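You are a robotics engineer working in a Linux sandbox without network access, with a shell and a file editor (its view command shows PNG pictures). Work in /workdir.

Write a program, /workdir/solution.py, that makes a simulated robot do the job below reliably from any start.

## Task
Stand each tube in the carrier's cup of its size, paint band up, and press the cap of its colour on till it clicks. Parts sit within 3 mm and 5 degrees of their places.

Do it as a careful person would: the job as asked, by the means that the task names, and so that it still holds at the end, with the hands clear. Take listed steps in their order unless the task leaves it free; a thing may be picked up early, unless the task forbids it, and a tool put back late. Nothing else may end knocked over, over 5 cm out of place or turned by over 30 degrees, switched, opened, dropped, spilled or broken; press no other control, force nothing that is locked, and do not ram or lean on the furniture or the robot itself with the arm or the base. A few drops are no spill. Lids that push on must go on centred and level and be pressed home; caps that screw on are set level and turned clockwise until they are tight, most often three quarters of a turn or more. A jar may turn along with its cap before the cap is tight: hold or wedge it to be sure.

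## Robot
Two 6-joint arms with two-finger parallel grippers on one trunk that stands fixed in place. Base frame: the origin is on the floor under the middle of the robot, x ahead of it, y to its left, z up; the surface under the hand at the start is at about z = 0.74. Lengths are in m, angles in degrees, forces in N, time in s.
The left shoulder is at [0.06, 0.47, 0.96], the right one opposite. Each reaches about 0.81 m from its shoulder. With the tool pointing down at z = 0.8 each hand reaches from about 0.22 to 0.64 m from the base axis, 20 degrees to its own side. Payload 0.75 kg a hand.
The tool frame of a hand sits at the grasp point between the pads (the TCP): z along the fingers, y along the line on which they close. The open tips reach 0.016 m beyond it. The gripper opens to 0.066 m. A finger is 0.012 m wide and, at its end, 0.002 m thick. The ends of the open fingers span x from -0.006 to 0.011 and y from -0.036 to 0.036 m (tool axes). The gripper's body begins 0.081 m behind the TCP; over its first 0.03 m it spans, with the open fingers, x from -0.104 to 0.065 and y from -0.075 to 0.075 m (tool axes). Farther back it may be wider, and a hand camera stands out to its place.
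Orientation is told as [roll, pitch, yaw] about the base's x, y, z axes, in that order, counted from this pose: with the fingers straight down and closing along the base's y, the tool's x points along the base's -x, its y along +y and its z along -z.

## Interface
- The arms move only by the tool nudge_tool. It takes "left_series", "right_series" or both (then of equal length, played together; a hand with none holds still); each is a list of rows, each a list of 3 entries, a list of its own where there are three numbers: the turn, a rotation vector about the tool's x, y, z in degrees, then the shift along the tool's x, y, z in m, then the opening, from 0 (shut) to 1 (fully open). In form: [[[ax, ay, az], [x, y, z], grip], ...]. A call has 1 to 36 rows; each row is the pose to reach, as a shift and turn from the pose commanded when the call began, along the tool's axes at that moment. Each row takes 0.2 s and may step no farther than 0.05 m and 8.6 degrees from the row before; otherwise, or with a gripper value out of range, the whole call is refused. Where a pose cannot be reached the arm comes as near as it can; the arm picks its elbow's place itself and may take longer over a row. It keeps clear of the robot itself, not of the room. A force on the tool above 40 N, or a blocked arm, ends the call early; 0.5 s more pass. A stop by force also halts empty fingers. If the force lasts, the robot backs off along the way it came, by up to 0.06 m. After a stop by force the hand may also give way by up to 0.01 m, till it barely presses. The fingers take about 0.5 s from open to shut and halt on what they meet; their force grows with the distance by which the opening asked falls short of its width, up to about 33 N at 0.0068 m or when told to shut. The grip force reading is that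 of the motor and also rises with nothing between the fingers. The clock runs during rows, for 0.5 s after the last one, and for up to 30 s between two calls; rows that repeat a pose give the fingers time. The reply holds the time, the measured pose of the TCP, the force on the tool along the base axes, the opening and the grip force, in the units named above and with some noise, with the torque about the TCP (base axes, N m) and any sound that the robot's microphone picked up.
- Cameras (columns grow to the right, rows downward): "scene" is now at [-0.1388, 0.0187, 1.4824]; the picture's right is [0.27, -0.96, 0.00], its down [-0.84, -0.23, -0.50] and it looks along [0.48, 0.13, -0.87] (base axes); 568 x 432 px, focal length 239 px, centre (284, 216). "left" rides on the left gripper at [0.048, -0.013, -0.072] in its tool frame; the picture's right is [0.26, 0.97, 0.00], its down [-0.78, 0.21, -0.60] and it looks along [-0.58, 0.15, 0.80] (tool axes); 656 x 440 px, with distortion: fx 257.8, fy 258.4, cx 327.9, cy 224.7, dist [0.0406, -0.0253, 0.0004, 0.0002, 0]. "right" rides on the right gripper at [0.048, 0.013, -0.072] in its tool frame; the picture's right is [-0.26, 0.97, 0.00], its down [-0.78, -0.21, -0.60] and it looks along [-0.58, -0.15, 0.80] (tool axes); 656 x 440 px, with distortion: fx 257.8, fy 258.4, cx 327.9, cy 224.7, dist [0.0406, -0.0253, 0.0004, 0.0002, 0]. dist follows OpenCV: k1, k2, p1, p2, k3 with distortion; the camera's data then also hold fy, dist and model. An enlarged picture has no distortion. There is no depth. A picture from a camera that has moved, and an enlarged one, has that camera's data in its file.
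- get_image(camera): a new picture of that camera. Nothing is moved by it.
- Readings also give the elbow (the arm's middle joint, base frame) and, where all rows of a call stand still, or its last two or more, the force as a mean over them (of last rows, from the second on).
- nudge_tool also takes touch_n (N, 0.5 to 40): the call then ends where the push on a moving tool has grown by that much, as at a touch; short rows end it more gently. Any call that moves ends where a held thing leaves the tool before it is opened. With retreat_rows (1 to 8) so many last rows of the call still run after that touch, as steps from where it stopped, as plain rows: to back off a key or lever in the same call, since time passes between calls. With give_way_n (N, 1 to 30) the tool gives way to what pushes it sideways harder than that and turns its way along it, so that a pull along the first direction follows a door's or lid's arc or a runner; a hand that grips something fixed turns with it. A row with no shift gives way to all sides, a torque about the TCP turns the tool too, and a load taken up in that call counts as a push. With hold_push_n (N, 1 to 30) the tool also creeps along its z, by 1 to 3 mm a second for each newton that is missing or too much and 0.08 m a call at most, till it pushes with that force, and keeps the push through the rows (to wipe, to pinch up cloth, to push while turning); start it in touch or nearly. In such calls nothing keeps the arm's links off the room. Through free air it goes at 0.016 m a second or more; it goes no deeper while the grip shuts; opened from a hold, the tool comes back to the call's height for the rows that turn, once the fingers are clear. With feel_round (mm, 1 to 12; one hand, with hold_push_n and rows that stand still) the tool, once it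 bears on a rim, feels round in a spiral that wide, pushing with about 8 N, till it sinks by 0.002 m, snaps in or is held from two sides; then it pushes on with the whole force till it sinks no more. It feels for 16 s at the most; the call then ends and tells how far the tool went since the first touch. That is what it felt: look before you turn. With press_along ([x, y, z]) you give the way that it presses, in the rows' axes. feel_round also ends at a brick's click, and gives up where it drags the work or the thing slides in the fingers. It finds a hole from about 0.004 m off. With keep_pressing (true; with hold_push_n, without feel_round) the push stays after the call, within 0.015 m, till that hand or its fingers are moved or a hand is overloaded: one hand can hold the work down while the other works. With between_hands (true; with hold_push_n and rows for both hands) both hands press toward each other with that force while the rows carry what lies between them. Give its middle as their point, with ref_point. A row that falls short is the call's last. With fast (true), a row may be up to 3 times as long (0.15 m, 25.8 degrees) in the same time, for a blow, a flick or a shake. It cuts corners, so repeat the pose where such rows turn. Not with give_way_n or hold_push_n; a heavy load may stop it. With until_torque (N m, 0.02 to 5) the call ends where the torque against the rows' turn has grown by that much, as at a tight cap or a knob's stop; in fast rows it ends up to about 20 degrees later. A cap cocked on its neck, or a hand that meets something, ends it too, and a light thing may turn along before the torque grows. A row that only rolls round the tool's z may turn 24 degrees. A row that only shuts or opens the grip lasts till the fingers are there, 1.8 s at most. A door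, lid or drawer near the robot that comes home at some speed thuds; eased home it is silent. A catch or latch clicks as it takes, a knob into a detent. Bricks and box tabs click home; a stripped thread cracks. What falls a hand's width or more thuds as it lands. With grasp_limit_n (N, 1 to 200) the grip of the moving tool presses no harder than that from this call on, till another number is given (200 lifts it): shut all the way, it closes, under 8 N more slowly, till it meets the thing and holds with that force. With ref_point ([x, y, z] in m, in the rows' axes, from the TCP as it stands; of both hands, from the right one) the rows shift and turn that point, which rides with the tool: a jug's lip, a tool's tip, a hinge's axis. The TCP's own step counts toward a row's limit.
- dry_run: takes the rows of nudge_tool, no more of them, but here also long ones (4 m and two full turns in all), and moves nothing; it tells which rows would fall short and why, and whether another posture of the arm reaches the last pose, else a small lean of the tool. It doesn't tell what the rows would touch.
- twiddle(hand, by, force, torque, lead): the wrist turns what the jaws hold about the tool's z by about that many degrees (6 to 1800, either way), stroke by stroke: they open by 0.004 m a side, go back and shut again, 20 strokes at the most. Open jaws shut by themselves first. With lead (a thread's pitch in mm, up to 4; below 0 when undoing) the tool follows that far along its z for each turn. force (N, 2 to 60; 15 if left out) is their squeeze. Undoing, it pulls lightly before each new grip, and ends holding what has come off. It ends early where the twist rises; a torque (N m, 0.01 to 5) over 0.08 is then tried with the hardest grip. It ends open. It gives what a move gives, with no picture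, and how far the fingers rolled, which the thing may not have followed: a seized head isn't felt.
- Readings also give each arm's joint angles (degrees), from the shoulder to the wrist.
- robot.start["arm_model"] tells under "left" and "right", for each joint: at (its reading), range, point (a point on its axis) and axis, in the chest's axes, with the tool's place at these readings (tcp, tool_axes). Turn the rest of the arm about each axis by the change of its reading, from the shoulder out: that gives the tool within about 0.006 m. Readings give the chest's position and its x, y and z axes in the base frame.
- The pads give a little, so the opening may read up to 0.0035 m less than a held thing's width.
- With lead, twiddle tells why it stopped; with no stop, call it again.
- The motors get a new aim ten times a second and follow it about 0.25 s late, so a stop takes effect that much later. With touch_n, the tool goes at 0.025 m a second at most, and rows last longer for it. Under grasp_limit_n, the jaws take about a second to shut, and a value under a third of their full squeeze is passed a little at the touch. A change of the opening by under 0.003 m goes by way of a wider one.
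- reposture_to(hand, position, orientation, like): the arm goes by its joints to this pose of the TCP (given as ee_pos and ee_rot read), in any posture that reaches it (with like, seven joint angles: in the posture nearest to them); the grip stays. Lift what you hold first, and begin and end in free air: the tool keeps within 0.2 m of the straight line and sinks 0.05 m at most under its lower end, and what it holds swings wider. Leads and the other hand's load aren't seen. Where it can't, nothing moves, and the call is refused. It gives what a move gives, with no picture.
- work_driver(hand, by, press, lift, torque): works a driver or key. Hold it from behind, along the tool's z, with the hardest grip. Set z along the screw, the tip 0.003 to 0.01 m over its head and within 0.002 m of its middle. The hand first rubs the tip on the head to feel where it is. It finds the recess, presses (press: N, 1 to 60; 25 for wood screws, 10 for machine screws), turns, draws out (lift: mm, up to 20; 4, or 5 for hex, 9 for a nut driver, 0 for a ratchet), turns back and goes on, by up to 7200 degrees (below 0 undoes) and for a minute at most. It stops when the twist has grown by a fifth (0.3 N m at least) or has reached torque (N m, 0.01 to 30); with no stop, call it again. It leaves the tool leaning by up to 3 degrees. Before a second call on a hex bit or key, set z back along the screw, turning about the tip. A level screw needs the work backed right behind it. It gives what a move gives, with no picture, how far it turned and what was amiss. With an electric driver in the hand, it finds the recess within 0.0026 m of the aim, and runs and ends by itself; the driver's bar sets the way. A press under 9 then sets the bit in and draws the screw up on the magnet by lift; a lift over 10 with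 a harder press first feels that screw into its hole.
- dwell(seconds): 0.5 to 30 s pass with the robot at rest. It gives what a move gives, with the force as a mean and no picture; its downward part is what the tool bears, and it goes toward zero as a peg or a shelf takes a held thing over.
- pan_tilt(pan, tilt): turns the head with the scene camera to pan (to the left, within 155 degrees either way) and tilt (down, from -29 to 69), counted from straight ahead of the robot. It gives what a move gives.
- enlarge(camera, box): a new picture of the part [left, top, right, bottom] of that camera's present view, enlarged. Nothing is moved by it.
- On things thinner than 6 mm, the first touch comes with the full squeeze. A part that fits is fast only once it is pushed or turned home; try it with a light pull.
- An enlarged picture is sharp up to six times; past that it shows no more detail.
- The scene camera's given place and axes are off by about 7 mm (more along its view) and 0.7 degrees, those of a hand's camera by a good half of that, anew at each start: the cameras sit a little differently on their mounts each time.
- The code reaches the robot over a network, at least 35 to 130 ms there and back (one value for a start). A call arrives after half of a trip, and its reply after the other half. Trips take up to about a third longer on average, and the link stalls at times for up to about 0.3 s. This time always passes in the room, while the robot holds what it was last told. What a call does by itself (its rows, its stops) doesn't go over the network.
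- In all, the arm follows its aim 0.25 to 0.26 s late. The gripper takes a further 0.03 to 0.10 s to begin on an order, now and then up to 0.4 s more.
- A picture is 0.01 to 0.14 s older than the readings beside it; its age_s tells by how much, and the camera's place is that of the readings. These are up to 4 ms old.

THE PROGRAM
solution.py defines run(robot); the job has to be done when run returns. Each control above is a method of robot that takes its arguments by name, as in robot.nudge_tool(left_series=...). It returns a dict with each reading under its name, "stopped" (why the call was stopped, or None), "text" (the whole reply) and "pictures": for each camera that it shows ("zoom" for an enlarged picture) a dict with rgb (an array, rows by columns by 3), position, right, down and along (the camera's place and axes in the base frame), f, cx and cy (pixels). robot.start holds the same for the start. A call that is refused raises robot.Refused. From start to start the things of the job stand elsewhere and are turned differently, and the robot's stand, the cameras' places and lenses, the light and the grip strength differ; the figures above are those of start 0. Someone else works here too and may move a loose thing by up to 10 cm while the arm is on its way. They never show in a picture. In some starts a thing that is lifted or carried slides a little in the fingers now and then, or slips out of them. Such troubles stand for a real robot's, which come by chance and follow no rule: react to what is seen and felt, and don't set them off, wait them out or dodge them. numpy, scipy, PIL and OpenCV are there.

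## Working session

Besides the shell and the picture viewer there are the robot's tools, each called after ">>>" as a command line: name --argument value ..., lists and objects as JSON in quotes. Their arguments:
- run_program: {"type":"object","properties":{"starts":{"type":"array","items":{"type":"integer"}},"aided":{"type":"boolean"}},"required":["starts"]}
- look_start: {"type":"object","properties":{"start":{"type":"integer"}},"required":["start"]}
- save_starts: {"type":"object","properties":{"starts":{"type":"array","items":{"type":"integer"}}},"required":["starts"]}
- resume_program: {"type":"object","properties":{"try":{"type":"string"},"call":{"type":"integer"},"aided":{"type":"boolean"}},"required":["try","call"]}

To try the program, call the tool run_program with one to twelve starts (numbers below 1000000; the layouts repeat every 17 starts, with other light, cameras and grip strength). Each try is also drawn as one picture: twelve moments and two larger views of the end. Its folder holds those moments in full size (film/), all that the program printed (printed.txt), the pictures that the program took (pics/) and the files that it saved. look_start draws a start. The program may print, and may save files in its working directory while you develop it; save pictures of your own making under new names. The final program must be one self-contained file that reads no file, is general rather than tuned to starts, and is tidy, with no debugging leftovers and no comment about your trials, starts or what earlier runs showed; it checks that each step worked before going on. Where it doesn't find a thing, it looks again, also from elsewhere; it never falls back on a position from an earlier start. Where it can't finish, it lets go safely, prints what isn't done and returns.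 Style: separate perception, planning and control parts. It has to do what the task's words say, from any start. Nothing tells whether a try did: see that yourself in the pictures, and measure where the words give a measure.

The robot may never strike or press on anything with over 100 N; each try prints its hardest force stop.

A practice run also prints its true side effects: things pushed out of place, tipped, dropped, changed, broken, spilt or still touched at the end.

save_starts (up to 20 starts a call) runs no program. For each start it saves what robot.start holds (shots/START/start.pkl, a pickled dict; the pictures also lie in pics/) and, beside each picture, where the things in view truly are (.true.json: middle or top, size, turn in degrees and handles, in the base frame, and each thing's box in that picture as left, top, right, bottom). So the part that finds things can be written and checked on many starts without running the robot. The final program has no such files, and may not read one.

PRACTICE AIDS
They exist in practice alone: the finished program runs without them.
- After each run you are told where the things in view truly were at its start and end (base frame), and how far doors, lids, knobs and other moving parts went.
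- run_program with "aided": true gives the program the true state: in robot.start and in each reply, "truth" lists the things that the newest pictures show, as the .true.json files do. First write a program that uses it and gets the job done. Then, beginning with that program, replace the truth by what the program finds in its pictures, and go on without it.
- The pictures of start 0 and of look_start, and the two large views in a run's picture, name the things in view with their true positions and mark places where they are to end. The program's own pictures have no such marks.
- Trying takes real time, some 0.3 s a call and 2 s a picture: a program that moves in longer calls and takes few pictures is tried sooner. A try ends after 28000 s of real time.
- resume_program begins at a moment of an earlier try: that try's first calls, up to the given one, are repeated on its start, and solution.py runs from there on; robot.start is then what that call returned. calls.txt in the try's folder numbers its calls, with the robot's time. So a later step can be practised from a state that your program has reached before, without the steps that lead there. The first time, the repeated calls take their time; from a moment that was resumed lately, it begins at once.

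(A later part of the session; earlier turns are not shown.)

>>> run_program --starts '[103,106,113,105,116,102]' --aided true

```text
start 103: the program ran to its end; ended at 705 s after 816 calls; force stops 0; side effects: none; picture: runs/036_start103/film.png
truly, at the start (base frame, m): tube carrier middle [0.524, 0.045, 0.763], turned 9.0 degrees; yellow banded tube middle [0.49, 0.392, 0.766], turned -90.0 degrees; red banded tube middle [0.49, 0.264, 0.77], turned -90.0 degrees; blue banded tube middle [0.49, 0.456, 0.773], turned -90.0 degrees; green banded tube middle [0.49, 0.328, 0.777], turned -90.0 degrees; end cap middle [0.513, -0.096, 0.75], turned -36.0 degrees; end cap middle [0.433, -0.069, 0.75], turned -14.0 degrees; end cap middle [0.423, -0.214, 0.75], turned 63.0 degrees; end cap middle [0.39, -0.149, 0.75], turned -85.0 degrees
truly, at the end (base frame, m): tube carrier middle [0.525, 0.045, 0.763], turned 9.0 degrees; yellow banded tube middle [0.42, 0.035, 0.813], turned -16.0 degrees; red banded tube middle [0.484, 0.046, 0.813], turned -123.0 degrees; blue banded tube middle [0.554, 0.056, 0.813], turned -83.0 degrees; green banded tube middle [0.628, 0.068, 0.813], turned -95.0 degrees; end cap middle [0.42, 0.035, 0.871], turned -46.0 degrees; end cap middle [0.484, 0.046, 0.871], turned -6.0 degrees; end cap middle [0.554, 0.056, 0.871], turned 73.0 degrees; end cap middle [0.628, 0.068, 0.871], turned -67.0 degrees
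Setback: practice drop
Setback: practice drop
Setback: practice drop
Setback: practice drop
All tubes stand and all caps clicked.

start 106: the program ran to its end; ended at 1141 s after 1062 calls; force stops 0; side effects: none; picture: runs/036_start106/film.png
truly, at the start (base frame, m): tube carrier middle [0.634, -0.173, 0.763], turned 30.0 degrees; yellow banded tube middle [0.44, 0.292, 0.766], turned -90.0 degrees; red banded tube middle [0.44, 0.164, 0.77], turned -90.0 degrees; blue banded tube middle [0.44, 0.356, 0.773], turned -90.0 degrees; green banded tube middle [0.44, 0.228, 0.777], turned -90.0 degrees; end cap middle [0.685, -0.387, 0.75], turned -52.0 degrees; end cap middle [0.305, -0.207, 0.75], turned 16.0 degrees; end cap middle [0.503, -0.446, 0.75], turned 113.0 degrees; end cap middle [0.366, -0.061, 0.75], turned -9.0 degrees
truly, at the end (base frame, m): tube carrier middle [0.634, -0.171, 0.763], turned 29.0 degrees; yellow banded tube middle [0.602, -0.121, 0.75], turned -65.0 degrees; red banded tube middle [0.596, -0.186, 0.813], turned -89.0 degrees; blue banded tube middle [0.657, -0.151, 0.813], turned 156.0 degrees; green banded tube middle [0.722, -0.115, 0.813], turned -91.0 degrees; end cap middle [0.685, -0.387, 0.75], turned -52.0 degrees; end cap middle [0.596, -0.186, 0.871], turned -154.0 degrees; end cap middle [0.657, -0.151, 0.871], turned -97.0 degrees; end cap middle [0.722, -0.115, 0.871], turned -28.0 degrees
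Setback: practice drop
Setback: practice drop
Setback: there is no way to take the blue tube to its place
Setback: practice drop
Setback: practice drop
Setback: there is no free way for the right arm
Setback: there is no free way for the right arm
Setback: there is no free way for the right arm
Setback: there is no free way for the right arm
Setback: there is no free way for the right arm
Setback: there is no free way for the right arm
Setback: there is no free way for the right arm
Setback: there is no free way for the right arm
Setback: there is no free way for the right arm
Setback: there is no free way for the right arm
Setback: there is no free way for the right arm
Not done: yellow tube, yellow cap

start 113: the program crashed; ended at 1146 s after 1063 calls; force stops 0; side effects: ship tube yellow was dropped, not set down; ship tube red was dropped, not set down; ship tube green was dropped, not set down; ship tube blue was dropped, not set down; picture: runs/036_start113/film.png
truly, at the start (base frame, m): tube carrier middle [0.643, -0.16, 0.763], turned -179.0 degrees; yellow banded tube middle [0.44, 0.392, 0.766], turned -90.0 degrees; red banded tube middle [0.44, 0.264, 0.77], turned -90.0 degrees; blue banded tube middle [0.44, 0.456, 0.773], turned -90.0 degrees; green banded tube middle [0.44, 0.328, 0.777], turned -90.0 degrees; end cap middle [0.484, -0.032, 0.75], turned -176.0 degrees; end cap middle [0.479, -0.32, 0.75], turned -9.0 degrees; end cap middle [0.321, -0.076, 0.75], turned -63.0 degrees; end cap middle [0.301, -0.254, 0.75], turned 77.0 degrees
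truly, at the end (base frame, m): tube carrier middle [0.643, -0.16, 0.763], turned -179.0 degrees; yellow banded tube middle [0.765, -0.065, 0.75], turned 134.0 degrees; red banded tube middle [0.357, 0.003, 0.805], turned -172.0 degrees; blue banded tube middle [0.612, -0.166, 0.813], turned 172.0 degrees; green banded tube middle [0.537, -0.167, 0.813], turned -15.0 degrees; end cap middle [0.484, -0.032, 0.75], turned -176.0 degrees; end cap middle [0.479, -0.32, 0.75], turned -9.0 degrees; end cap middle [0.612, -0.166, 0.871], turned -3.0 degrees; end cap middle [0.537, -0.167, 0.871], turned -127.0 degrees
Setback: practice drop
Setback: there is no way to take the yellow tube to its place
Setback: there is no way to take the yellow tube to its place
Setback: practice drop
Setback: the right arm was stopped: stopped (right hand): the held thing left the tool; the commanded pose is now the measured one
Setback: the blue tube isn't seen where it was
Setback: practice drop
Setback: there is no way to take the yellow tube to its place
Setback: there is no way to take the yellow tube to its place
Setback: there is no way to take the yellow tube to its place
Setback: there is no way to take the yellow tube to its place
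Setback: there is no way to take the yellow tube to its place
Setback: there is no way to take the yellow tube to its place
Setback: there is no way to take the yellow tube to its place
Setback: there is no way to take the yellow tube to its place
Setback: there is no way to take the yellow tube to its place
Setback: practice drop
too many setbacks (practice limit)

start 105: the program crashed; ended at 916 s after 925 calls; force stops 0; side effects: ship tube green was dropped, not set down; ship tube blue was dropped, not set down; ship tube red was dropped, not set down; picture: runs/036_start105/film.png
truly, at the start (base frame, m): tube carrier middle [0.534, -0.013, 0.763], turned -177.0 degrees; yellow banded tube middle [0.39, 0.342, 0.766], turned -90.0 degrees; red banded tube middle [0.39, 0.214, 0.77], turned -90.0 degrees; blue banded tube middle [0.39, 0.406, 0.773], turned -90.0 degrees; green banded tube middle [0.39, 0.278, 0.777], turned -90.0 degrees; end cap middle [0.365, -0.272, 0.75], turned 3.0 degrees; end cap middle [0.325, 0.089, 0.75], turned 157.0 degrees; end cap middle [0.438, -0.216, 0.75], turned 90.0 degrees; end cap middle [0.468, -0.288, 0.75], turned -145.0 degrees
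truly, at the end (base frame, m): tube carrier middle [0.535, -0.013, 0.763], turned -176.0 degrees; yellow banded tube middle [0.64, -0.013, 0.813], turned 19.0 degrees; red banded tube middle [0.575, -0.017, 0.813], turned -129.0 degrees; blue banded tube middle [0.399, 0.391, 0.759], turned 167.0 degrees; green banded tube middle [0.801, 0.305, 0.758], turned 50.0 degrees; end cap middle [0.64, -0.013, 0.871], turned 5.0 degrees; end cap middle [0.575, -0.017, 0.871], turned 100.0 degrees; end cap middle [0.438, -0.216, 0.75], turned 90.0 degrees; end cap middle [0.468, -0.288, 0.75], turned -145.0 degrees
Setback: practice drop
Setback: the yellow tube isn't seen where it was
Setback: the yellow tube isn't seen where it was
Setback: practice drop
Setback: there is no way to take the blue tube to its place
Setback: there is no way to take the blue tube to its place
Setback: practice drop
Setback: there is no way to take the green tube to its place
Setback: there is no way to take the green tube to its place
Setback: practice drop
Setback: there is no way to take the blue tube to its place
Setback: there is no way to take the blue tube to its place
Setback: there is no way to take the blue tube to its place
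Setback: there is no way to take the green tube to its place
Setback: there is no way to take the green tube to its place
Setback: there is no way to take the green tube to its place
Setback: there is no way to take the blue tube to its place
too many setbacks (practice limit)

start 116: the program ran to its end; ended at 814 s after 855 calls; force stops 0; side effects: ship tube blue was dropped, not set down; ship tube red was dropped, not set down; ship tube green was dropped, not set down; ship tube yellow was dropped, not set down; picture: runs/036_start116/film.png
truly, at the start (base frame, m): tube carrier middle [0.492, -0.067, 0.763], turned 136.0 degrees; yellow banded tube middle [0.39, 0.242, 0.766], turned -90.0 degrees; red banded tube middle [0.39, 0.114, 0.77], turned -90.0 degrees; blue banded tube middle [0.39, 0.306, 0.773], turned -90.0 degrees; green banded tube middle [0.39, 0.178, 0.777], turned -90.0 degrees; end cap middle [0.309, -0.191, 0.75], turned 12.0 degrees; end cap middle [0.305, -0.1, 0.75], turned 112.0 degrees; end cap middle [0.416, -0.297, 0.75], turned 176.0 degrees; end cap middle [0.494, -0.255, 0.75], turned -7.0 degrees
truly, at the end (base frame, m): tube carrier middle [0.492, -0.067, 0.763], turned 136.0 degrees; yellow banded tube middle [0.563, -0.144, 0.813], turned -111.0 degrees; red banded tube middle [0.516, -0.099, 0.813], turned -156.0 degrees; blue banded tube middle [0.466, -0.05, 0.813], turned 33.0 degrees; green banded tube middle [0.412, 0.002, 0.813], turned -134.0 degrees; end cap middle [0.563, -0.144, 0.871], turned 148.0 degrees; end cap middle [0.516, -0.099, 0.871], turned -151.0 degrees; end cap middle [0.466, -0.05, 0.871], turned -37.0 degrees; end cap middle [0.412, 0.002, 0.871], turned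 -121.0 degrees
Setback: practice drop
Setback: the yellow tube isn't seen where it was
Setback: practice drop
Setback: practice drop
Setback: practice drop
All tubes stand and all caps clicked.

start 102: the program ran to its end; ended at 706 s after 725 calls; force stops 0; side effects: none; picture: runs/036_start102/film.png
truly, at the start (base frame, m): tube carrier middle [0.391, 0.06, 0.763], turned -93.0 degrees; yellow banded tube middle [0.34, 0.392, 0.766], turned -90.0 degrees; red banded tube middle [0.34, 0.264, 0.77], turned -90.0 degrees; blue banded tube middle [0.34, 0.456, 0.773], turned -90.0 degrees; green banded tube middle [0.34, 0.328, 0.777], turned -90.0 degrees; end cap middle [0.335, -0.129, 0.75], turned 92.0 degrees; end cap middle [0.383, -0.328, 0.75], turned 136.0 degrees; end cap middle [0.283, -0.054, 0.75], turned -11.0 degrees; end cap middle [0.533, -0.067, 0.75], turned 142.0 degrees
truly, at the end (base frame, m): tube carrier middle [0.391, 0.06, 0.763], turned -93.0 degrees; yellow banded tube middle [0.403, 0.165, 0.813], turned -146.0 degrees; red banded tube middle [0.399, 0.1, 0.813], turned -129.0 degrees; blue banded tube middle [0.396, 0.03, 0.813], turned -133.0 degrees; green banded tube middle [0.392, -0.045, 0.813], turned -138.0 degrees; end cap middle [0.403, 0.165, 0.871], turned -11.0 degrees; end cap middle [0.399, 0.1, 0.871], turned 43.0 degrees; end cap middle [0.396, 0.03, 0.871], turned -23.0 degrees; end cap middle [0.392, -0.045, 0.871], turned 149.0 degrees
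Setback: practice drop
Setback: practice drop
Setback: practice drop
Setback: practice drop
All tubes stand and all caps clicked.
```

```bash
cd /workdir/dev; ls; ls ../runs | tail -20; wc -l src/*.py
```

```text
an7.py
an_share.py
an_slide.py
an_steps.py
an_tau.py
an_x1.py
an_x2.py
an_x3.py
base_a.txt
base_b.txt
build.py
cal.pkl
clean_v1.py
core.py
core_old.py
dbg.py
dbg2.py
drop.py
e10.py
e2.py
e3.py
e4.py
e5.py
e6.py
e7.py
e8.py
e9.py
e_new.py
ed.py
ends.png
ends.py
exp_common.py
exp_fine.py
fit.sh
fit0.py
kin.py
ld.py
m.png
m86.png
m87.png
mk.sh
mont.py
new_a.txt
new_b.txt
off.py
r1.py
replay.py
res.py
s82.png
sh.sh
src
src_v1
src_v2
src_v3
src_v4
src_v5
src_v6
stop_survey.py
t1.py
t10.py
t11.py
t12.py
t13.py
t14.py
t15.py
t16.py
t17.py
t18.py
t19.py
t2.py
t20.py
t21.py
t22.py
t23.py
t3.py
t30.py
t31.py
t32.py
t33.py
t34.py
t35.py
t36.py
t37.py
t38.py
t39.py
t39a.txt
t39b.txt
t4.py
t40.py
t41.py
t42.py
t43.py
t43a.txt
t43b.txt
t44.py
t45.py
t5.py
t6.py
t7.py
t8.py
t9.py
vis0.py
x1.py
031_start86
031_start87
031_start88
031_start89
031_start987654
032_start86
032_start87
032_start89
033_start104
033_start86
033_start87
033_start89
034_start104
035_start104
036_start102
036_start103
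036_start105
036_start106
036_start113
036_start116
   449 src/a_base.py
   180 src/b_belief.py
   184 src/c_vision.py
   347 src/d_eyes.py
   484 src/e_plan.py
   158 src/f_control.py
   305 src/g_skills.py
   199 src/h_job.py
  2306 total
```

```bash
cd /workdir/dev; cat src/a_base.py src/b_belief.py
```

```text
"""Stand four banded tubes in the carrier's cups and press their caps on.

Perception keeps one estimate of the parts, the cameras and the arms' own
errors, and corrects it by fitting the parts' outlines to the pictures.
Planning picks hands, grips, postures and paths on that estimate.  Control
moves the soft arms in small, corrected steps.  The job ties them together,
checks every step and starts afresh from a new look when one fails.

Lengths are in metres and angles in radians; poses are 4 x 4 matrices.
"""
import functools
import itertools
from collections import Counter, namedtuple

import cv2
import numpy as np
from scipy.spatial.transform import Rotation

SIDES = ("left", "right")
OTHER = {"left": "right", "right": "left"}
TABLE = 0.74
FULL_OPENING = 0.066
DEG = np.pi / 180
UP = np.array([0.0, 0.0, 1.0])
FINGERS_DOWN = np.diag([-1.0, 1.0, -1.0])


class Setback(Exception):
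    """A step did not work out; the job looks again and plans anew."""


# --------------------------------------------------------------------------
# Geometry
# --------------------------------------------------------------------------

def length(vectors):
    return np.sqrt(np.sum(np.square(vectors), axis=-1))


def unit(vectors):
    return vectors / np.maximum(length(vectors), 1e-12)[..., None]


def rotation(*vector):
    return cv2.Rodrigues(np.array(vector, float))[0]


def pose_of(position=(0, 0, 0), axes=None):
    pose = np.eye(4)
    pose[:3, 3] = position
    if axes is not None:
        pose[:3, :3] = axes
    return pose


def inverse(pose):
    return pose_of(-pose[:3, 3] @ pose[:3, :3], pose[:3, :3].T)


def carry(pose, points):
    return np.asarray(points) @ pose[:3, :3].T + pose[:3, 3]


def shifted(pose, shift):
    return pose_of(pose[:3, 3] + shift, pose[:3, :3])


def spun(pose, angle):
    """The pose turned about its own z."""
    return pose @ pose_of(axes=rotation(0, 0, angle))


def from_twist(twist):
    return pose_of(twist[:3], rotation(*twist[3:]))


def to_twist(pose):
    turn = Rotation.from_matrix(pose[:3, :3]).as_rotvec()
    return np.r_[pose[:3, 3], turn]


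def adjoint(pose):
    """Takes a twist from the pose's frame to its parent's."""
    matrix = np.zeros((6, 6))
    matrix[:3, :3] = matrix[3:, 3:] = pose[:3, :3]
    matrix[:3, 3:] = np.cross(pose[:3, 3], pose[:3, :3].T).T
    return matrix


def righted(pose, axis=UP):
    """The pose turned the shortest way until its z lies along the axis."""
    normal = np.cross(pose[:3, 2], axis)
    angle = np.arctan2(length(normal), pose[:3, 2] @ axis)
    about = unit(normal) if length(normal) > 1e-9 else pose[:3, 0]
    return pose_of(pose[:3, 3], rotation(*about * angle) @ pose[:3, :3])


def turned_like(pose, like):
    """The pose turned about its z to match another as nearly as it can."""
    return righted(pose_of(pose[:3, 3], like[:3, :3]), pose[:3, 2])


def lean_of(pose):
    return np.arccos(np.clip(pose[2, 2], -1, 1))


def overturned(pose):
    return pose @ np.diag([-1.0, 1.0, -1.0, 1.0])


def lying(position, heading):
    """A pose whose z lies level along the heading and whose x points down."""
    return pose_of(position, rotation(0, 0, heading) @ rotation(0, np.pi / 2, 0))


def tool_axes(heading, lean):
    """The fingers lean from straight down toward the heading."""
    return rotation(0, 0, heading) @ rotation(0, -lean, 0) @ FINGERS_DOWN


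def rod(start, end, start_radius, end_radius):
    """A chain of balls, as rows of x, y, z and radius."""
    start, end = np.r_[start, start_radius], np.r_[end, end_radius]
    count = length((end - start)[:3]) / ((start_radius + end_radius) / 2)
    return np.linspace(start, end, int(count) + 2)


def carry_balls(pose, balls):
    return np.c_[carry(pose, balls[:, :3]), balls[:, 3]]


def ball_gap(balls, others):
    apart = length(balls[:, None, :3] - others[None, :, :3])
    return np.min(apart - balls[:, 3:] - others[:, 3])


def balls_hide(balls, eye, points, beyond=False):
    """Which sight lines run into a ball (also behind the point, if asked)."""
    centres = balls[:, :3] - eye
    outside = length(centres) > balls[:, 3] + 0.01
    centres, radii = centres[outside], balls[outside, 3]
    along = unit(points - eye) @ centres.T
    limit = np.inf if beyond else length(points - eye)[:, None]
    miss = np.sum(centres ** 2, axis=1) - along ** 2
    return np.any((miss < radii ** 2) & (along > 0) & (along < limit), axis=1)


class Cylinders:
    """Solid cylinders, given as rows of centre, axis, half length, radius."""

    def __init__(self, rows):
        rows = np.reshape(rows, (-1, 8))
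        self.centres, self.axes = rows[:, :3], rows[:, 3:6]
        self.halves, self.radii = rows[:, 6], rows[:, 7]

    def gap(self, balls):
        offsets = balls[:, None, :3] - self.centres
        along = np.sum(offsets * self.axes, axis=-1)
        across = np.sqrt(np.abs(np.sum(offsets ** 2, axis=-1) - along ** 2))
        outside = np.hypot(np.maximum(np.abs(along) - self.halves, 0),
                           np.maximum(across - self.radii, 0))
        return np.min(outside - balls[:, 3:], initial=1.0)

    def hide(self, eye, points, grow, beyond=False):
        """Which sight lines run into a cylinder grown by so much."""
        rays, start = points - eye, eye - self.centres
        ray_z = rays @ self.axes.T + 1e-12
        start_z = np.sum(start * self.axes, axis=1)
        a = np.sum(rays ** 2, axis=1)[:, None] - ray_z ** 2 + 1e-12
        b = rays @ start.T - ray_z * start_z
        c = np.sum(start ** 2, axis=1) - start_z ** 2 - (self.radii + grow) ** 2
        root = np.sqrt(np.maximum(b * b - a * c, 0))
        ends = [(sign * (self.halves + grow) - start_z) / ray_z for sign in (1, -1)]
        enter = np.maximum(np.maximum((-b - root) / a, np.minimum(*ends)), 0)
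        leave = np.minimum((-b + root) / a, np.maximum(*ends))
        return np.any(enter < (leave if beyond else np.minimum(leave, 1)), axis=1)


# --------------------------------------------------------------------------
# Models of the parts and of the arms
# --------------------------------------------------------------------------

# How the logarithm of red, green and blue rises on entering a surface.  Bare
# steel mirrors its surroundings, so that any change counts as its edge.
TINTS = {
    "yellow": (0.5, 0.5, -1.0),
    "red": (1.0, -0.75, -0.25),
    "blue": (-0.75, -0.25, 1.0),
    "green": (-1.0, 1.0, 0.0),
    "black": (-0.33, -0.33, -0.33),
    "grey": (-1.0, 0.0, 1.0),
    "steel": (0.0, 0.0, 0.0),
}
TUBE_RADII = {"yellow": 0.010, "red": 0.0125, "blue": 0.015, "green": 0.0175}
EDGE_STEP = 0.002


def edge_rows(points, tangents, outwards, tint):
    """An outline is rows of a point, its tangent, the way out and the tint."""
    return np.hstack(np.broadcast_arrays(points, tangents, outwards, TINTS[tint]))


def straight_edge(start, end, outward, tint, step=EDGE_STEP):
    start, end = np.array(start), np.array(end)
    count = max(int(length(end - start) / step), 1)
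    points = start + np.outer((np.arange(count) + 0.5) / count, end - start)
    return edge_rows(points, unit(end - start), outward, tint)


def round_edge(height, radius, middle, half_angle, tint, outward=None):
    count = max(int(2 * half_angle * radius / EDGE_STEP), 3)
    angles = middle + np.linspace(-half_angle, half_angle, count + 2)[1:-1]
    radial = np.c_[np.cos(angles), np.sin(angles), np.zeros(count)]
    return edge_rows(radius * radial + height * UP, np.cross(UP, radial),
                     radial if outward is None else outward, tint)


def facing(eye, radius):
    """Middle and half angle of the side of a cylinder that the eye sees."""
    ratio = min(radius / max(length(eye[:2]), 1e-9), 0.99)
    return np.arctan2(eye[1], eye[0]), np.arccos(ratio)


def flanks(eye, radius, low, high, tint):
    middle, half_angle = facing(eye, radius)
    edges = []
    for angle in (middle - half_angle, middle + half_angle):
        radial = np.array([np.cos(angle), np.sin(angle), 0])
        edges.append(straight_edge(radius * radial + low * UP,
                                   radius * radial + high * UP, radial, tint))
    return edges


def end_edge(eye, radius, height, way, tint):
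    """The outline at the end of a cylinder that faces up (way 1) or down."""
    middle, half_angle = facing(eye, radius)
    if (eye[2] - height) * way > 0:
        return round_edge(height, radius, middle + np.pi, np.pi - half_angle, tint)
    return round_edge(height, radius, middle, half_angle, tint, way * UP)


def silhouette(eye, radius, low, high, tint):
    return flanks(eye, radius, low, high, tint) + [
        end_edge(eye, radius, low, -1, tint), end_edge(eye, radius, high, 1, tint)]


class RoundPart:
    """A tube or a cap; its frame is at its middle, with z toward its top.

    It belongs on its mate, at the pose of its seat there, and goes into or
    over the mate's mouth by its depth.
    """

    def home(self, layout):
        return layout[self.mate] @ self.seat

    def cylinders(self, pose):
        return [np.r_[pose[:3, 3], pose[:3, 2], self.half, self.radius]]

    def balls(self):
        end = max(self.half - self.radius / 2, 0) * UP
        return rod(-end, end, 1.1 * self.radius, 1.1 * self.radius)


class Tube(RoundPart):
    half = 0.065
    band = (0.0195, 0.037)
    depth = 0.037
    wall = 0.0021

    def __init__(self, colour, carrier):
        self.name, self.colour, self.mate = colour + " tube", colour, carrier
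        self.radius = TUBE_RADII[colour]
        self.mass = 12 * self.radius
        self.seat = pose_of((carrier.cups[colour], 0, carrier.floor + self.half))
        self.height_in_rack = 0.012 + np.sqrt(2) * self.radius

    def outline(self, eye):
        low, high = self.band
        middle, half_angle = facing(eye, self.radius)
        edges = flanks(eye, self.radius, -self.half, low, "steel")
        edges += flanks(eye, self.radius, low, high, self.colour)
        edges += flanks(eye, self.radius, high, self.half, "steel")
        for way, height in ((-1, low), (1, high)):
            edges.append(round_edge(height, self.radius, middle, half_angle,
                                    self.colour, way * UP))
            edges.append(end_edge(eye, self.radius, way * self.half, way, "steel"))
            if way * eye[2] - self.half > 0.3 * length(eye[:2]):
                bore = self.radius - self.wall
                edges.append(round_edge(way * self.half, bore, 0, np.pi, "black"))
        return np.vstack(edges)


class Cap(RoundPart):
    half = 0.0103
    depth = 0.0175
    bevel = 0.0005
    mass = 0.01

    def __init__(self, tube):
        self.name, self.colour, self.mate = tube.colour + " cap", tube.colour, tube
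        self.radius = tube.radius + 0.003
        self.seat = pose_of((tube.half - self.depth + self.half) * UP)

    def outline(self, eye):
        end = self.half - self.bevel
        return np.vstack(silhouette(eye, self.radius, -end, end, self.colour))


class Carrier:
    """Its frame lies on the table under the row of cups, x along the row."""

    name = "carrier"
    cups = {"yellow": -0.1055, "red": -0.040, "blue": 0.0303, "green": 0.1057}
    wall, floor, rim = 0.0063, 0.008, 0.045
    corners = np.array([[-0.1445, -0.0468, 0.0075], [0.1445, -0.0468, 0.0075],
                        [0.1445, 0.0351, 0.0075], [-0.1445, 0.0351, 0.0075]])

    def cylinders(self, pose):
        half = (self.rim - self.floor) / 2
        return [np.r_[carry(pose, (x, 0, self.floor + half)), pose[:3, 2], half,
                      TUBE_RADII[colour] + self.wall] for colour, x in self.cups.items()]

    def outline(self, eye):
        edges = []
        for colour, x in self.cups.items():
            cup = np.vstack(silhouette(eye - (x, 0, 0), TUBE_RADII[colour] + self.wall,
                                       self.floor, self.rim, "black"))
            cup[:, 0] += x
            edges.append(cup)
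        for start, end in zip(self.corners, np.roll(self.corners, -1, axis=0)):
            outward = np.cross(unit(end - start), UP)
            drop = start[2] * UP * (outward @ (eye - start) > 0)
            edges.append(straight_edge(start - drop, end - drop, outward, "grey", 0.006))
        return np.vstack(edges)


# The robot's own deck overhangs the table's near edge; a huge cylinder stands in for it.
DECK = np.r_[0.185 - 100, 0, TABLE, UP, 0.095, 100]
PAD_X = 0.0025
FINGER = np.vstack(
    [rod((PAD_X + spread * 0.002, 0.002, 0.013), (0.005 + spread * 0.019, 0.012, -0.05),
         0.003, 0.011) for spread in (-1, 0, 1)]
    + [rod((x, 0.012, -0.06), (x, 0.012, -0.07), 0.013, 0.013) for x in (-0.008, 0.014)])
PALM = np.vstack([
    rod((0, -0.062, -0.093), (0, 0.062, -0.093), 0.022, 0.022),
    rod((0, 0, -0.115), (0, 0, -0.2), 0.03, 0.036),
    rod((-0.03, 0, -0.116), (-0.06, 0, -0.116), 0.018, 0.018),
    rod((-0.07, 0, -0.113), (-0.088, 0, -0.106), 0.026, 0.026)])


class Chain:
    """Kinematics and shape of one arm, from the robot's own model of it."""

    def __init__(self, side, start):
        model = start["arm_model"][side]
        points = np.array(model["point"])
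        self.sign = 1 if side == "left" else -1
        self.shoulder = points[1] + start["chest position"]
        upper = points[3] - points[1]
        self.upper, self.fore = length(upper), length(points[5] - points[3])
        self.hand = length(model["tcp"] - points[5])
        self.crank = np.arccos(upper[2] / self.upper) - model["at"][1] * DEG
        self.low, self.high = np.delete(model["range"], 2, axis=0).T * DEG
        tool = read_pose(start, side)
        self.camera = inverse(tool) @ picture_pose(start["pictures"][side])
        housing = self.camera[:3, 3] - 0.013 * self.camera[:3, 2]
        stalk = rod(housing, housing * (0.5, 1, 1), 0.013, 0.008)
        self.body = np.vstack([PALM, stalk])

    def links(self, q):
        """The tool's pose, and each joint's axis and a point on it."""
        base = rotation(0, 0, -self.sign * q[0])
        rise = q[1] + self.crank
        elbow = self.shoulder + self.upper * base @ (np.sin(rise), 0, np.cos(rise))
        fore = base @ rotation(0, q[1] + q[2], 0)
        wrist = elbow + self.fore * fore[:, 2]
        hand = fore @ rotation(0, 0, -self.sign * q[3]) @ rotation(0, q[4], 0)
        tool = pose_of(wrist + self.hand * hand[:, 2],
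                       hand @ rotation(0, 0, -self.sign * q[5]))
        axes = np.array([-self.sign * UP, base[:, 1], base[:, 1], -self.sign * fore[:, 2],
                         hand[:, 1], -self.sign * hand[:, 2]])
        return tool, axes, np.array([self.shoulder] * 2 + [elbow] + [wrist] * 3)

    def pose(self, q):
        return self.links(q)[0]

    def jacobian(self, q):
        """Twists about the base's origin, one column for each joint."""
        _, axes, points = self.links(q)
        return np.hstack([np.cross(points, axes), axes]).T

    def torques(self, q, load):
        """The pull of gravity on each joint, in N m."""
        tool, axes, points = self.links(q)
        shoulder, elbow, wrist, tip = points[1], points[2], points[3], tool[:3, 3]
        weights = ((2, 0.8, (shoulder + 2 * elbow) / 3), (3, 0.75, (elbow + wrist) / 2),
                   (6, 0.75, (wrist + tip) / 2), (6, load, tip))
        torques = np.zeros(6)
        for joints, mass, centre in weights:
            levers = np.sum(np.cross(UP, centre - points) * axes, axis=1)
            torques[:joints] += 9.81 * mass * levers[:joints]
        return torques

    def postures(self, pose):
        """The joint angles that give the pose, whatever the joints' ranges."""
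        wrist = pose[:3, 3] - self.hand * pose[:3, 2] - self.shoulder
        reach = length(wrist)
        if not 0.1 < reach < self.upper + self.fore:
            return []
        upper, fore = self.upper, self.fore
        swing = np.arctan2(wrist[1], wrist[0])
        lift = (np.arccos(wrist[2] / reach) - self.crank
                - np.arccos((upper ** 2 + reach ** 2 - fore ** 2) / (2 * upper * reach)))
        bend = self.crank + np.arccos((reach ** 2 - upper ** 2 - fore ** 2) / (2 * upper * fore))
        rest = (rotation(0, 0, swing) @ rotation(0, lift + bend, 0)).T @ pose[:3, :3]
        return [np.array([-self.sign * swing, lift, bend,
                          -self.sign * np.arctan2(way * rest[1, 2], way * rest[0, 2]),
                          way * np.arccos(np.clip(rest[2, 2], -1, 1)),
                          -self.sign * np.arctan2(way * rest[2, 1], -way * rest[2, 0])])
                for way in (1, -1)]

    def margin(self, q):
        return min(np.min(q - self.low), np.min(self.high - q))

    def balls(self, q, opening):
        """The fingers, and the rest of the hand and the arm, as balls."""
        tool, _, points = self.links(q)
        shoulder, elbow, wrist = points[1:4]
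        finger = FINGER + (0, opening / 2, 0, 0)
        fingers = carry_balls(tool, np.vstack([finger, finger * (1, -1, 1, 1)]))
        forearm = unit(elbow - wrist)
        return fingers, np.vstack([
            carry_balls(tool, self.body),
            rod(wrist + 0.03 * forearm, wrist + 0.09 * forearm, 0.042, 0.05),
            rod(wrist + 0.13 * forearm, elbow, 0.033, 0.04),
            rod(elbow, shoulder, 0.05, 0.06)])


def read_pose(reply, side):
    turn = Rotation.from_euler("xyz", reply[side + "_ee_rot"], degrees=True)
    return pose_of(reply[side + "_ee_pos"], turn.as_matrix() @ FINGERS_DOWN)


def picture_pose(picture):
    axes = np.array([picture["right"], picture["down"], picture["along"]]).T
    return pose_of(picture["position"], Rotation.from_matrix(axes).as_matrix())


# --------------------------------------------------------------------------
# Perception: the estimate
# --------------------------------------------------------------------------

def spreads(x, y, z, about_x, about_y, about_z):
    """A covariance of a pose from its spreads in millimetres and degrees."""
    return np.diag(np.r_[np.array([x, y, z]) / 1000,
                         np.array([about_x, about_y, about_z]) * DEG] ** 2)


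def in_frame(covariance, axes):
    """A covariance along the parent's axes, told along a child's axes."""
    change = adjoint(pose_of(axes=axes.T))
    return change @ covariance @ change.T


# A fitted pose, with weighted equations for the twist that is still left; how much
# of the outline is in view, how much of that lies on edges, and how many spreads
# the pose is from the expected one.
Sighting = namedtuple("Sighting", "pose weights residual seen share surprise")


class Belief:
    """A Kalman filter over the parts, the cameras' mounts and the arms.

    Parts and cameras hang in a tree, on the table (None), on a hand or on
    another part.  A joint differs from its reading by a fixed offset, by a
    flex under gravity and by a slack that changes as the arm moves.
    """

    OFFSET = np.array([0.8, 0.6, 0.6, 2.3, 1.6, 2.6]) * DEG
    FLEX = np.array([0.0, 0.1, 0.15, 0.5, 0.5, 0.0]) * DEG
    SLACK = np.array([0.06, 0.08, 0.08, 0.2, 0.2, 0.2]) * DEG
    SLACK_TRAVEL = 40 * DEG
    FIT_ERROR = spreads(0.1, 0.1, 0.1, 0.1, 0.1, 0.1)
    SCALE_ERROR = 0.004

    def __init__(self, chains, parts):
        self.chains = chains
        self.joints = {side: np.zeros(6) for side in SIDES}
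        self.openings = {side: FULL_OPENING for side in SIDES}
        self.errors = {side: np.zeros((3, 6)) for side in SIDES}
        self.parent, self.local, self.block, self.mounts = {}, {}, {}, {}
        self.parts, self.fixtures = parts, []
        cameras = [("camera", name) for name in SIDES + ("scene",)]
        size = 0
        for node in list(SIDES) + cameras + parts:
            self.block[node] = slice(size, size + (18 if node in SIDES else 6))
            size = self.block[node].stop
        self.covariance = np.zeros((size, size))
        for side in SIDES:
            self.restart(side, np.diag(np.r_[self.OFFSET, self.FLEX, self.SLACK] ** 2))
            self.put(("camera", side), side, np.eye(4), spreads(3.5, 3.5, 8, 0.4, 0.4, 0.4))
        self.put(("camera", "scene"), None, np.eye(4), spreads(6, 6, 14, 0.7, 0.7, 0.7))
        self.first_covariance = self.covariance.copy()

    def restart(self, node, covariance):
        block = self.block[node]
        self.covariance[block, :] = self.covariance[:, block] = 0
        self.covariance[block, block] = covariance

    def put(self, node, parent, local, covariance):
        self.parent[node], self.local[node] = parent, local
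        self.restart(node, covariance)

    def hang(self, part, parent, pose, covariance):
        """Hang a part on a parent; the covariance is along the parent's axes."""
        local = inverse(self.pose(parent)) @ pose
        self.put(part, parent, local, in_frame(covariance, local[:3, :3]))

    def doubt(self, part, covariance):
        """Widen a part's covariance, along its parent's axes."""
        block = self.block[part]
        self.covariance[block, block] += in_frame(covariance, self.local[part][:3, :3])

    def loosen(self):
        """After a surprise, trust a little less what has been learnt of arms and cameras."""
        self.covariance += 0.05 * self.first_covariance

    def forget(self, part):
        self.parent.pop(part, None)

    def knows(self, part):
        return part in self.parent and (
            self.parent[part] not in self.parts or self.knows(self.parent[part]))

    def held_by(self, side):
        return next((part for part in self.parts if self.parent.get(part) == side), None)

    def take_reading(self, side, q, opening):
        keep = np.exp(-length(q - self.joints[side]) / self.SLACK_TRAVEL)
        slack = slice(self.block[side].stop - 6, self.block[side].stop)
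        self.errors[side][2] *= keep
        self.covariance[slack, :] *= keep
        self.covariance[:, slack] *= keep
        self.covariance[slack, slack] += np.diag((1 - keep ** 2) * self.SLACK ** 2)
        self.joints[side], self.openings[side] = q, opening

    def take_mount(self, camera, told):
        """Follow the place that a camera's latest picture tells for it."""
        node = ("camera", camera)
        if camera in SIDES:
            told = inverse(self.chains[camera].pose(self.joints[camera])) @ told
        before = self.mounts.get(camera, np.eye(4))
        self.local[node] = told @ inverse(before) @ self.local[node]
        self.mounts[camera] = told

    def torques(self, side, q):
        held = self.held_by(side)
        return self.chains[side].torques(q, held.mass if held else 0)

    def joint_error(self, side, q):
        offset, flex, slack = self.errors[side]
        return offset + flex * self.torques(side, q) + slack

    def true_joints(self, side):
        return self.joints[side] + self.joint_error(side, self.joints[side])

    def pose(self, node):
        if node is None:
            return np.eye(4)
        if node in SIDES:
            return self.chains[node].pose(self.true_joints(node))
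        return self.pose(self.parent[node]) @ self.local[node]

    def jacobian(self, node):
        """How the state moves a node, as a twist about the base's origin."""
        if node is None or node in SIDES:
            jacobian = np.zeros((6, len(self.covariance)))
            if node:
                joints = self.chains[node].jacobian(self.true_joints(node))
                flex = joints * self.torques(node, self.joints[node])
                jacobian[:, self.block[node]] = np.hstack([joints, flex, joints])
            return jacobian
        jacobian = self.jacobian(self.parent[node])
        jacobian[:, self.block[node]] = adjoint(self.pose(node))
        return jacobian

    def relative(self, part, viewer):
        """A part's pose in a viewer's frame, and its Jacobian in its own."""
        pose = self.pose(part)
        jacobian = adjoint(inverse(pose)) @ (self.jacobian(part) - self.jacobian(viewer))
        return inverse(self.pose(viewer)) @ pose, jacobian

    def expect(self, part, viewer):
        pose, jacobian = self.relative(part, viewer)
        return pose, jacobian @ self.covariance @ jacobian.T

    def fuse(self, part, viewer, sighting):
        weights, total = sighting.weights, np.zeros(len(self.covariance))
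        depth = weights[:, :3] @ inverse(sighting.pose)[:3, 3] * self.SCALE_ERROR
        noise = np.eye(6) + weights @ self.FIT_ERROR @ weights.T + np.outer(depth, depth)
        for _ in range(3):
            pose, jacobian = self.relative(part, viewer)
            rows = weights @ jacobian
            miss = sighting.residual - weights @ to_twist(inverse(sighting.pose) @ pose)
            spread = rows @ self.covariance
            gain = np.linalg.solve(spread @ rows.T + noise, spread).T
            step = gain @ (miss + rows @ total) - total
            total += step
            for side in SIDES:
                self.errors[side] += step[self.block[side]].reshape(3, 6)
            for node in self.parent:
                self.local[node] = self.local[node] @ from_twist(step[self.block[node]])
        covariance = self.covariance - gain @ spread
        self.covariance = (covariance + covariance.T) / 2

    def layout(self):
        """The pose of every part whose place is known."""
        return {part: self.pose(part) for part in self.parts if self.knows(part)}

    def arm_balls(self, side):
        return np.vstack(self.chains[side].balls(self.true_joints(side), self.openings[side]))


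def solids(layout, extra=()):
    rows = [row for part, pose in layout.items() for row in part.cylinders(pose)]
    return Cylinders(rows + list(extra))
```

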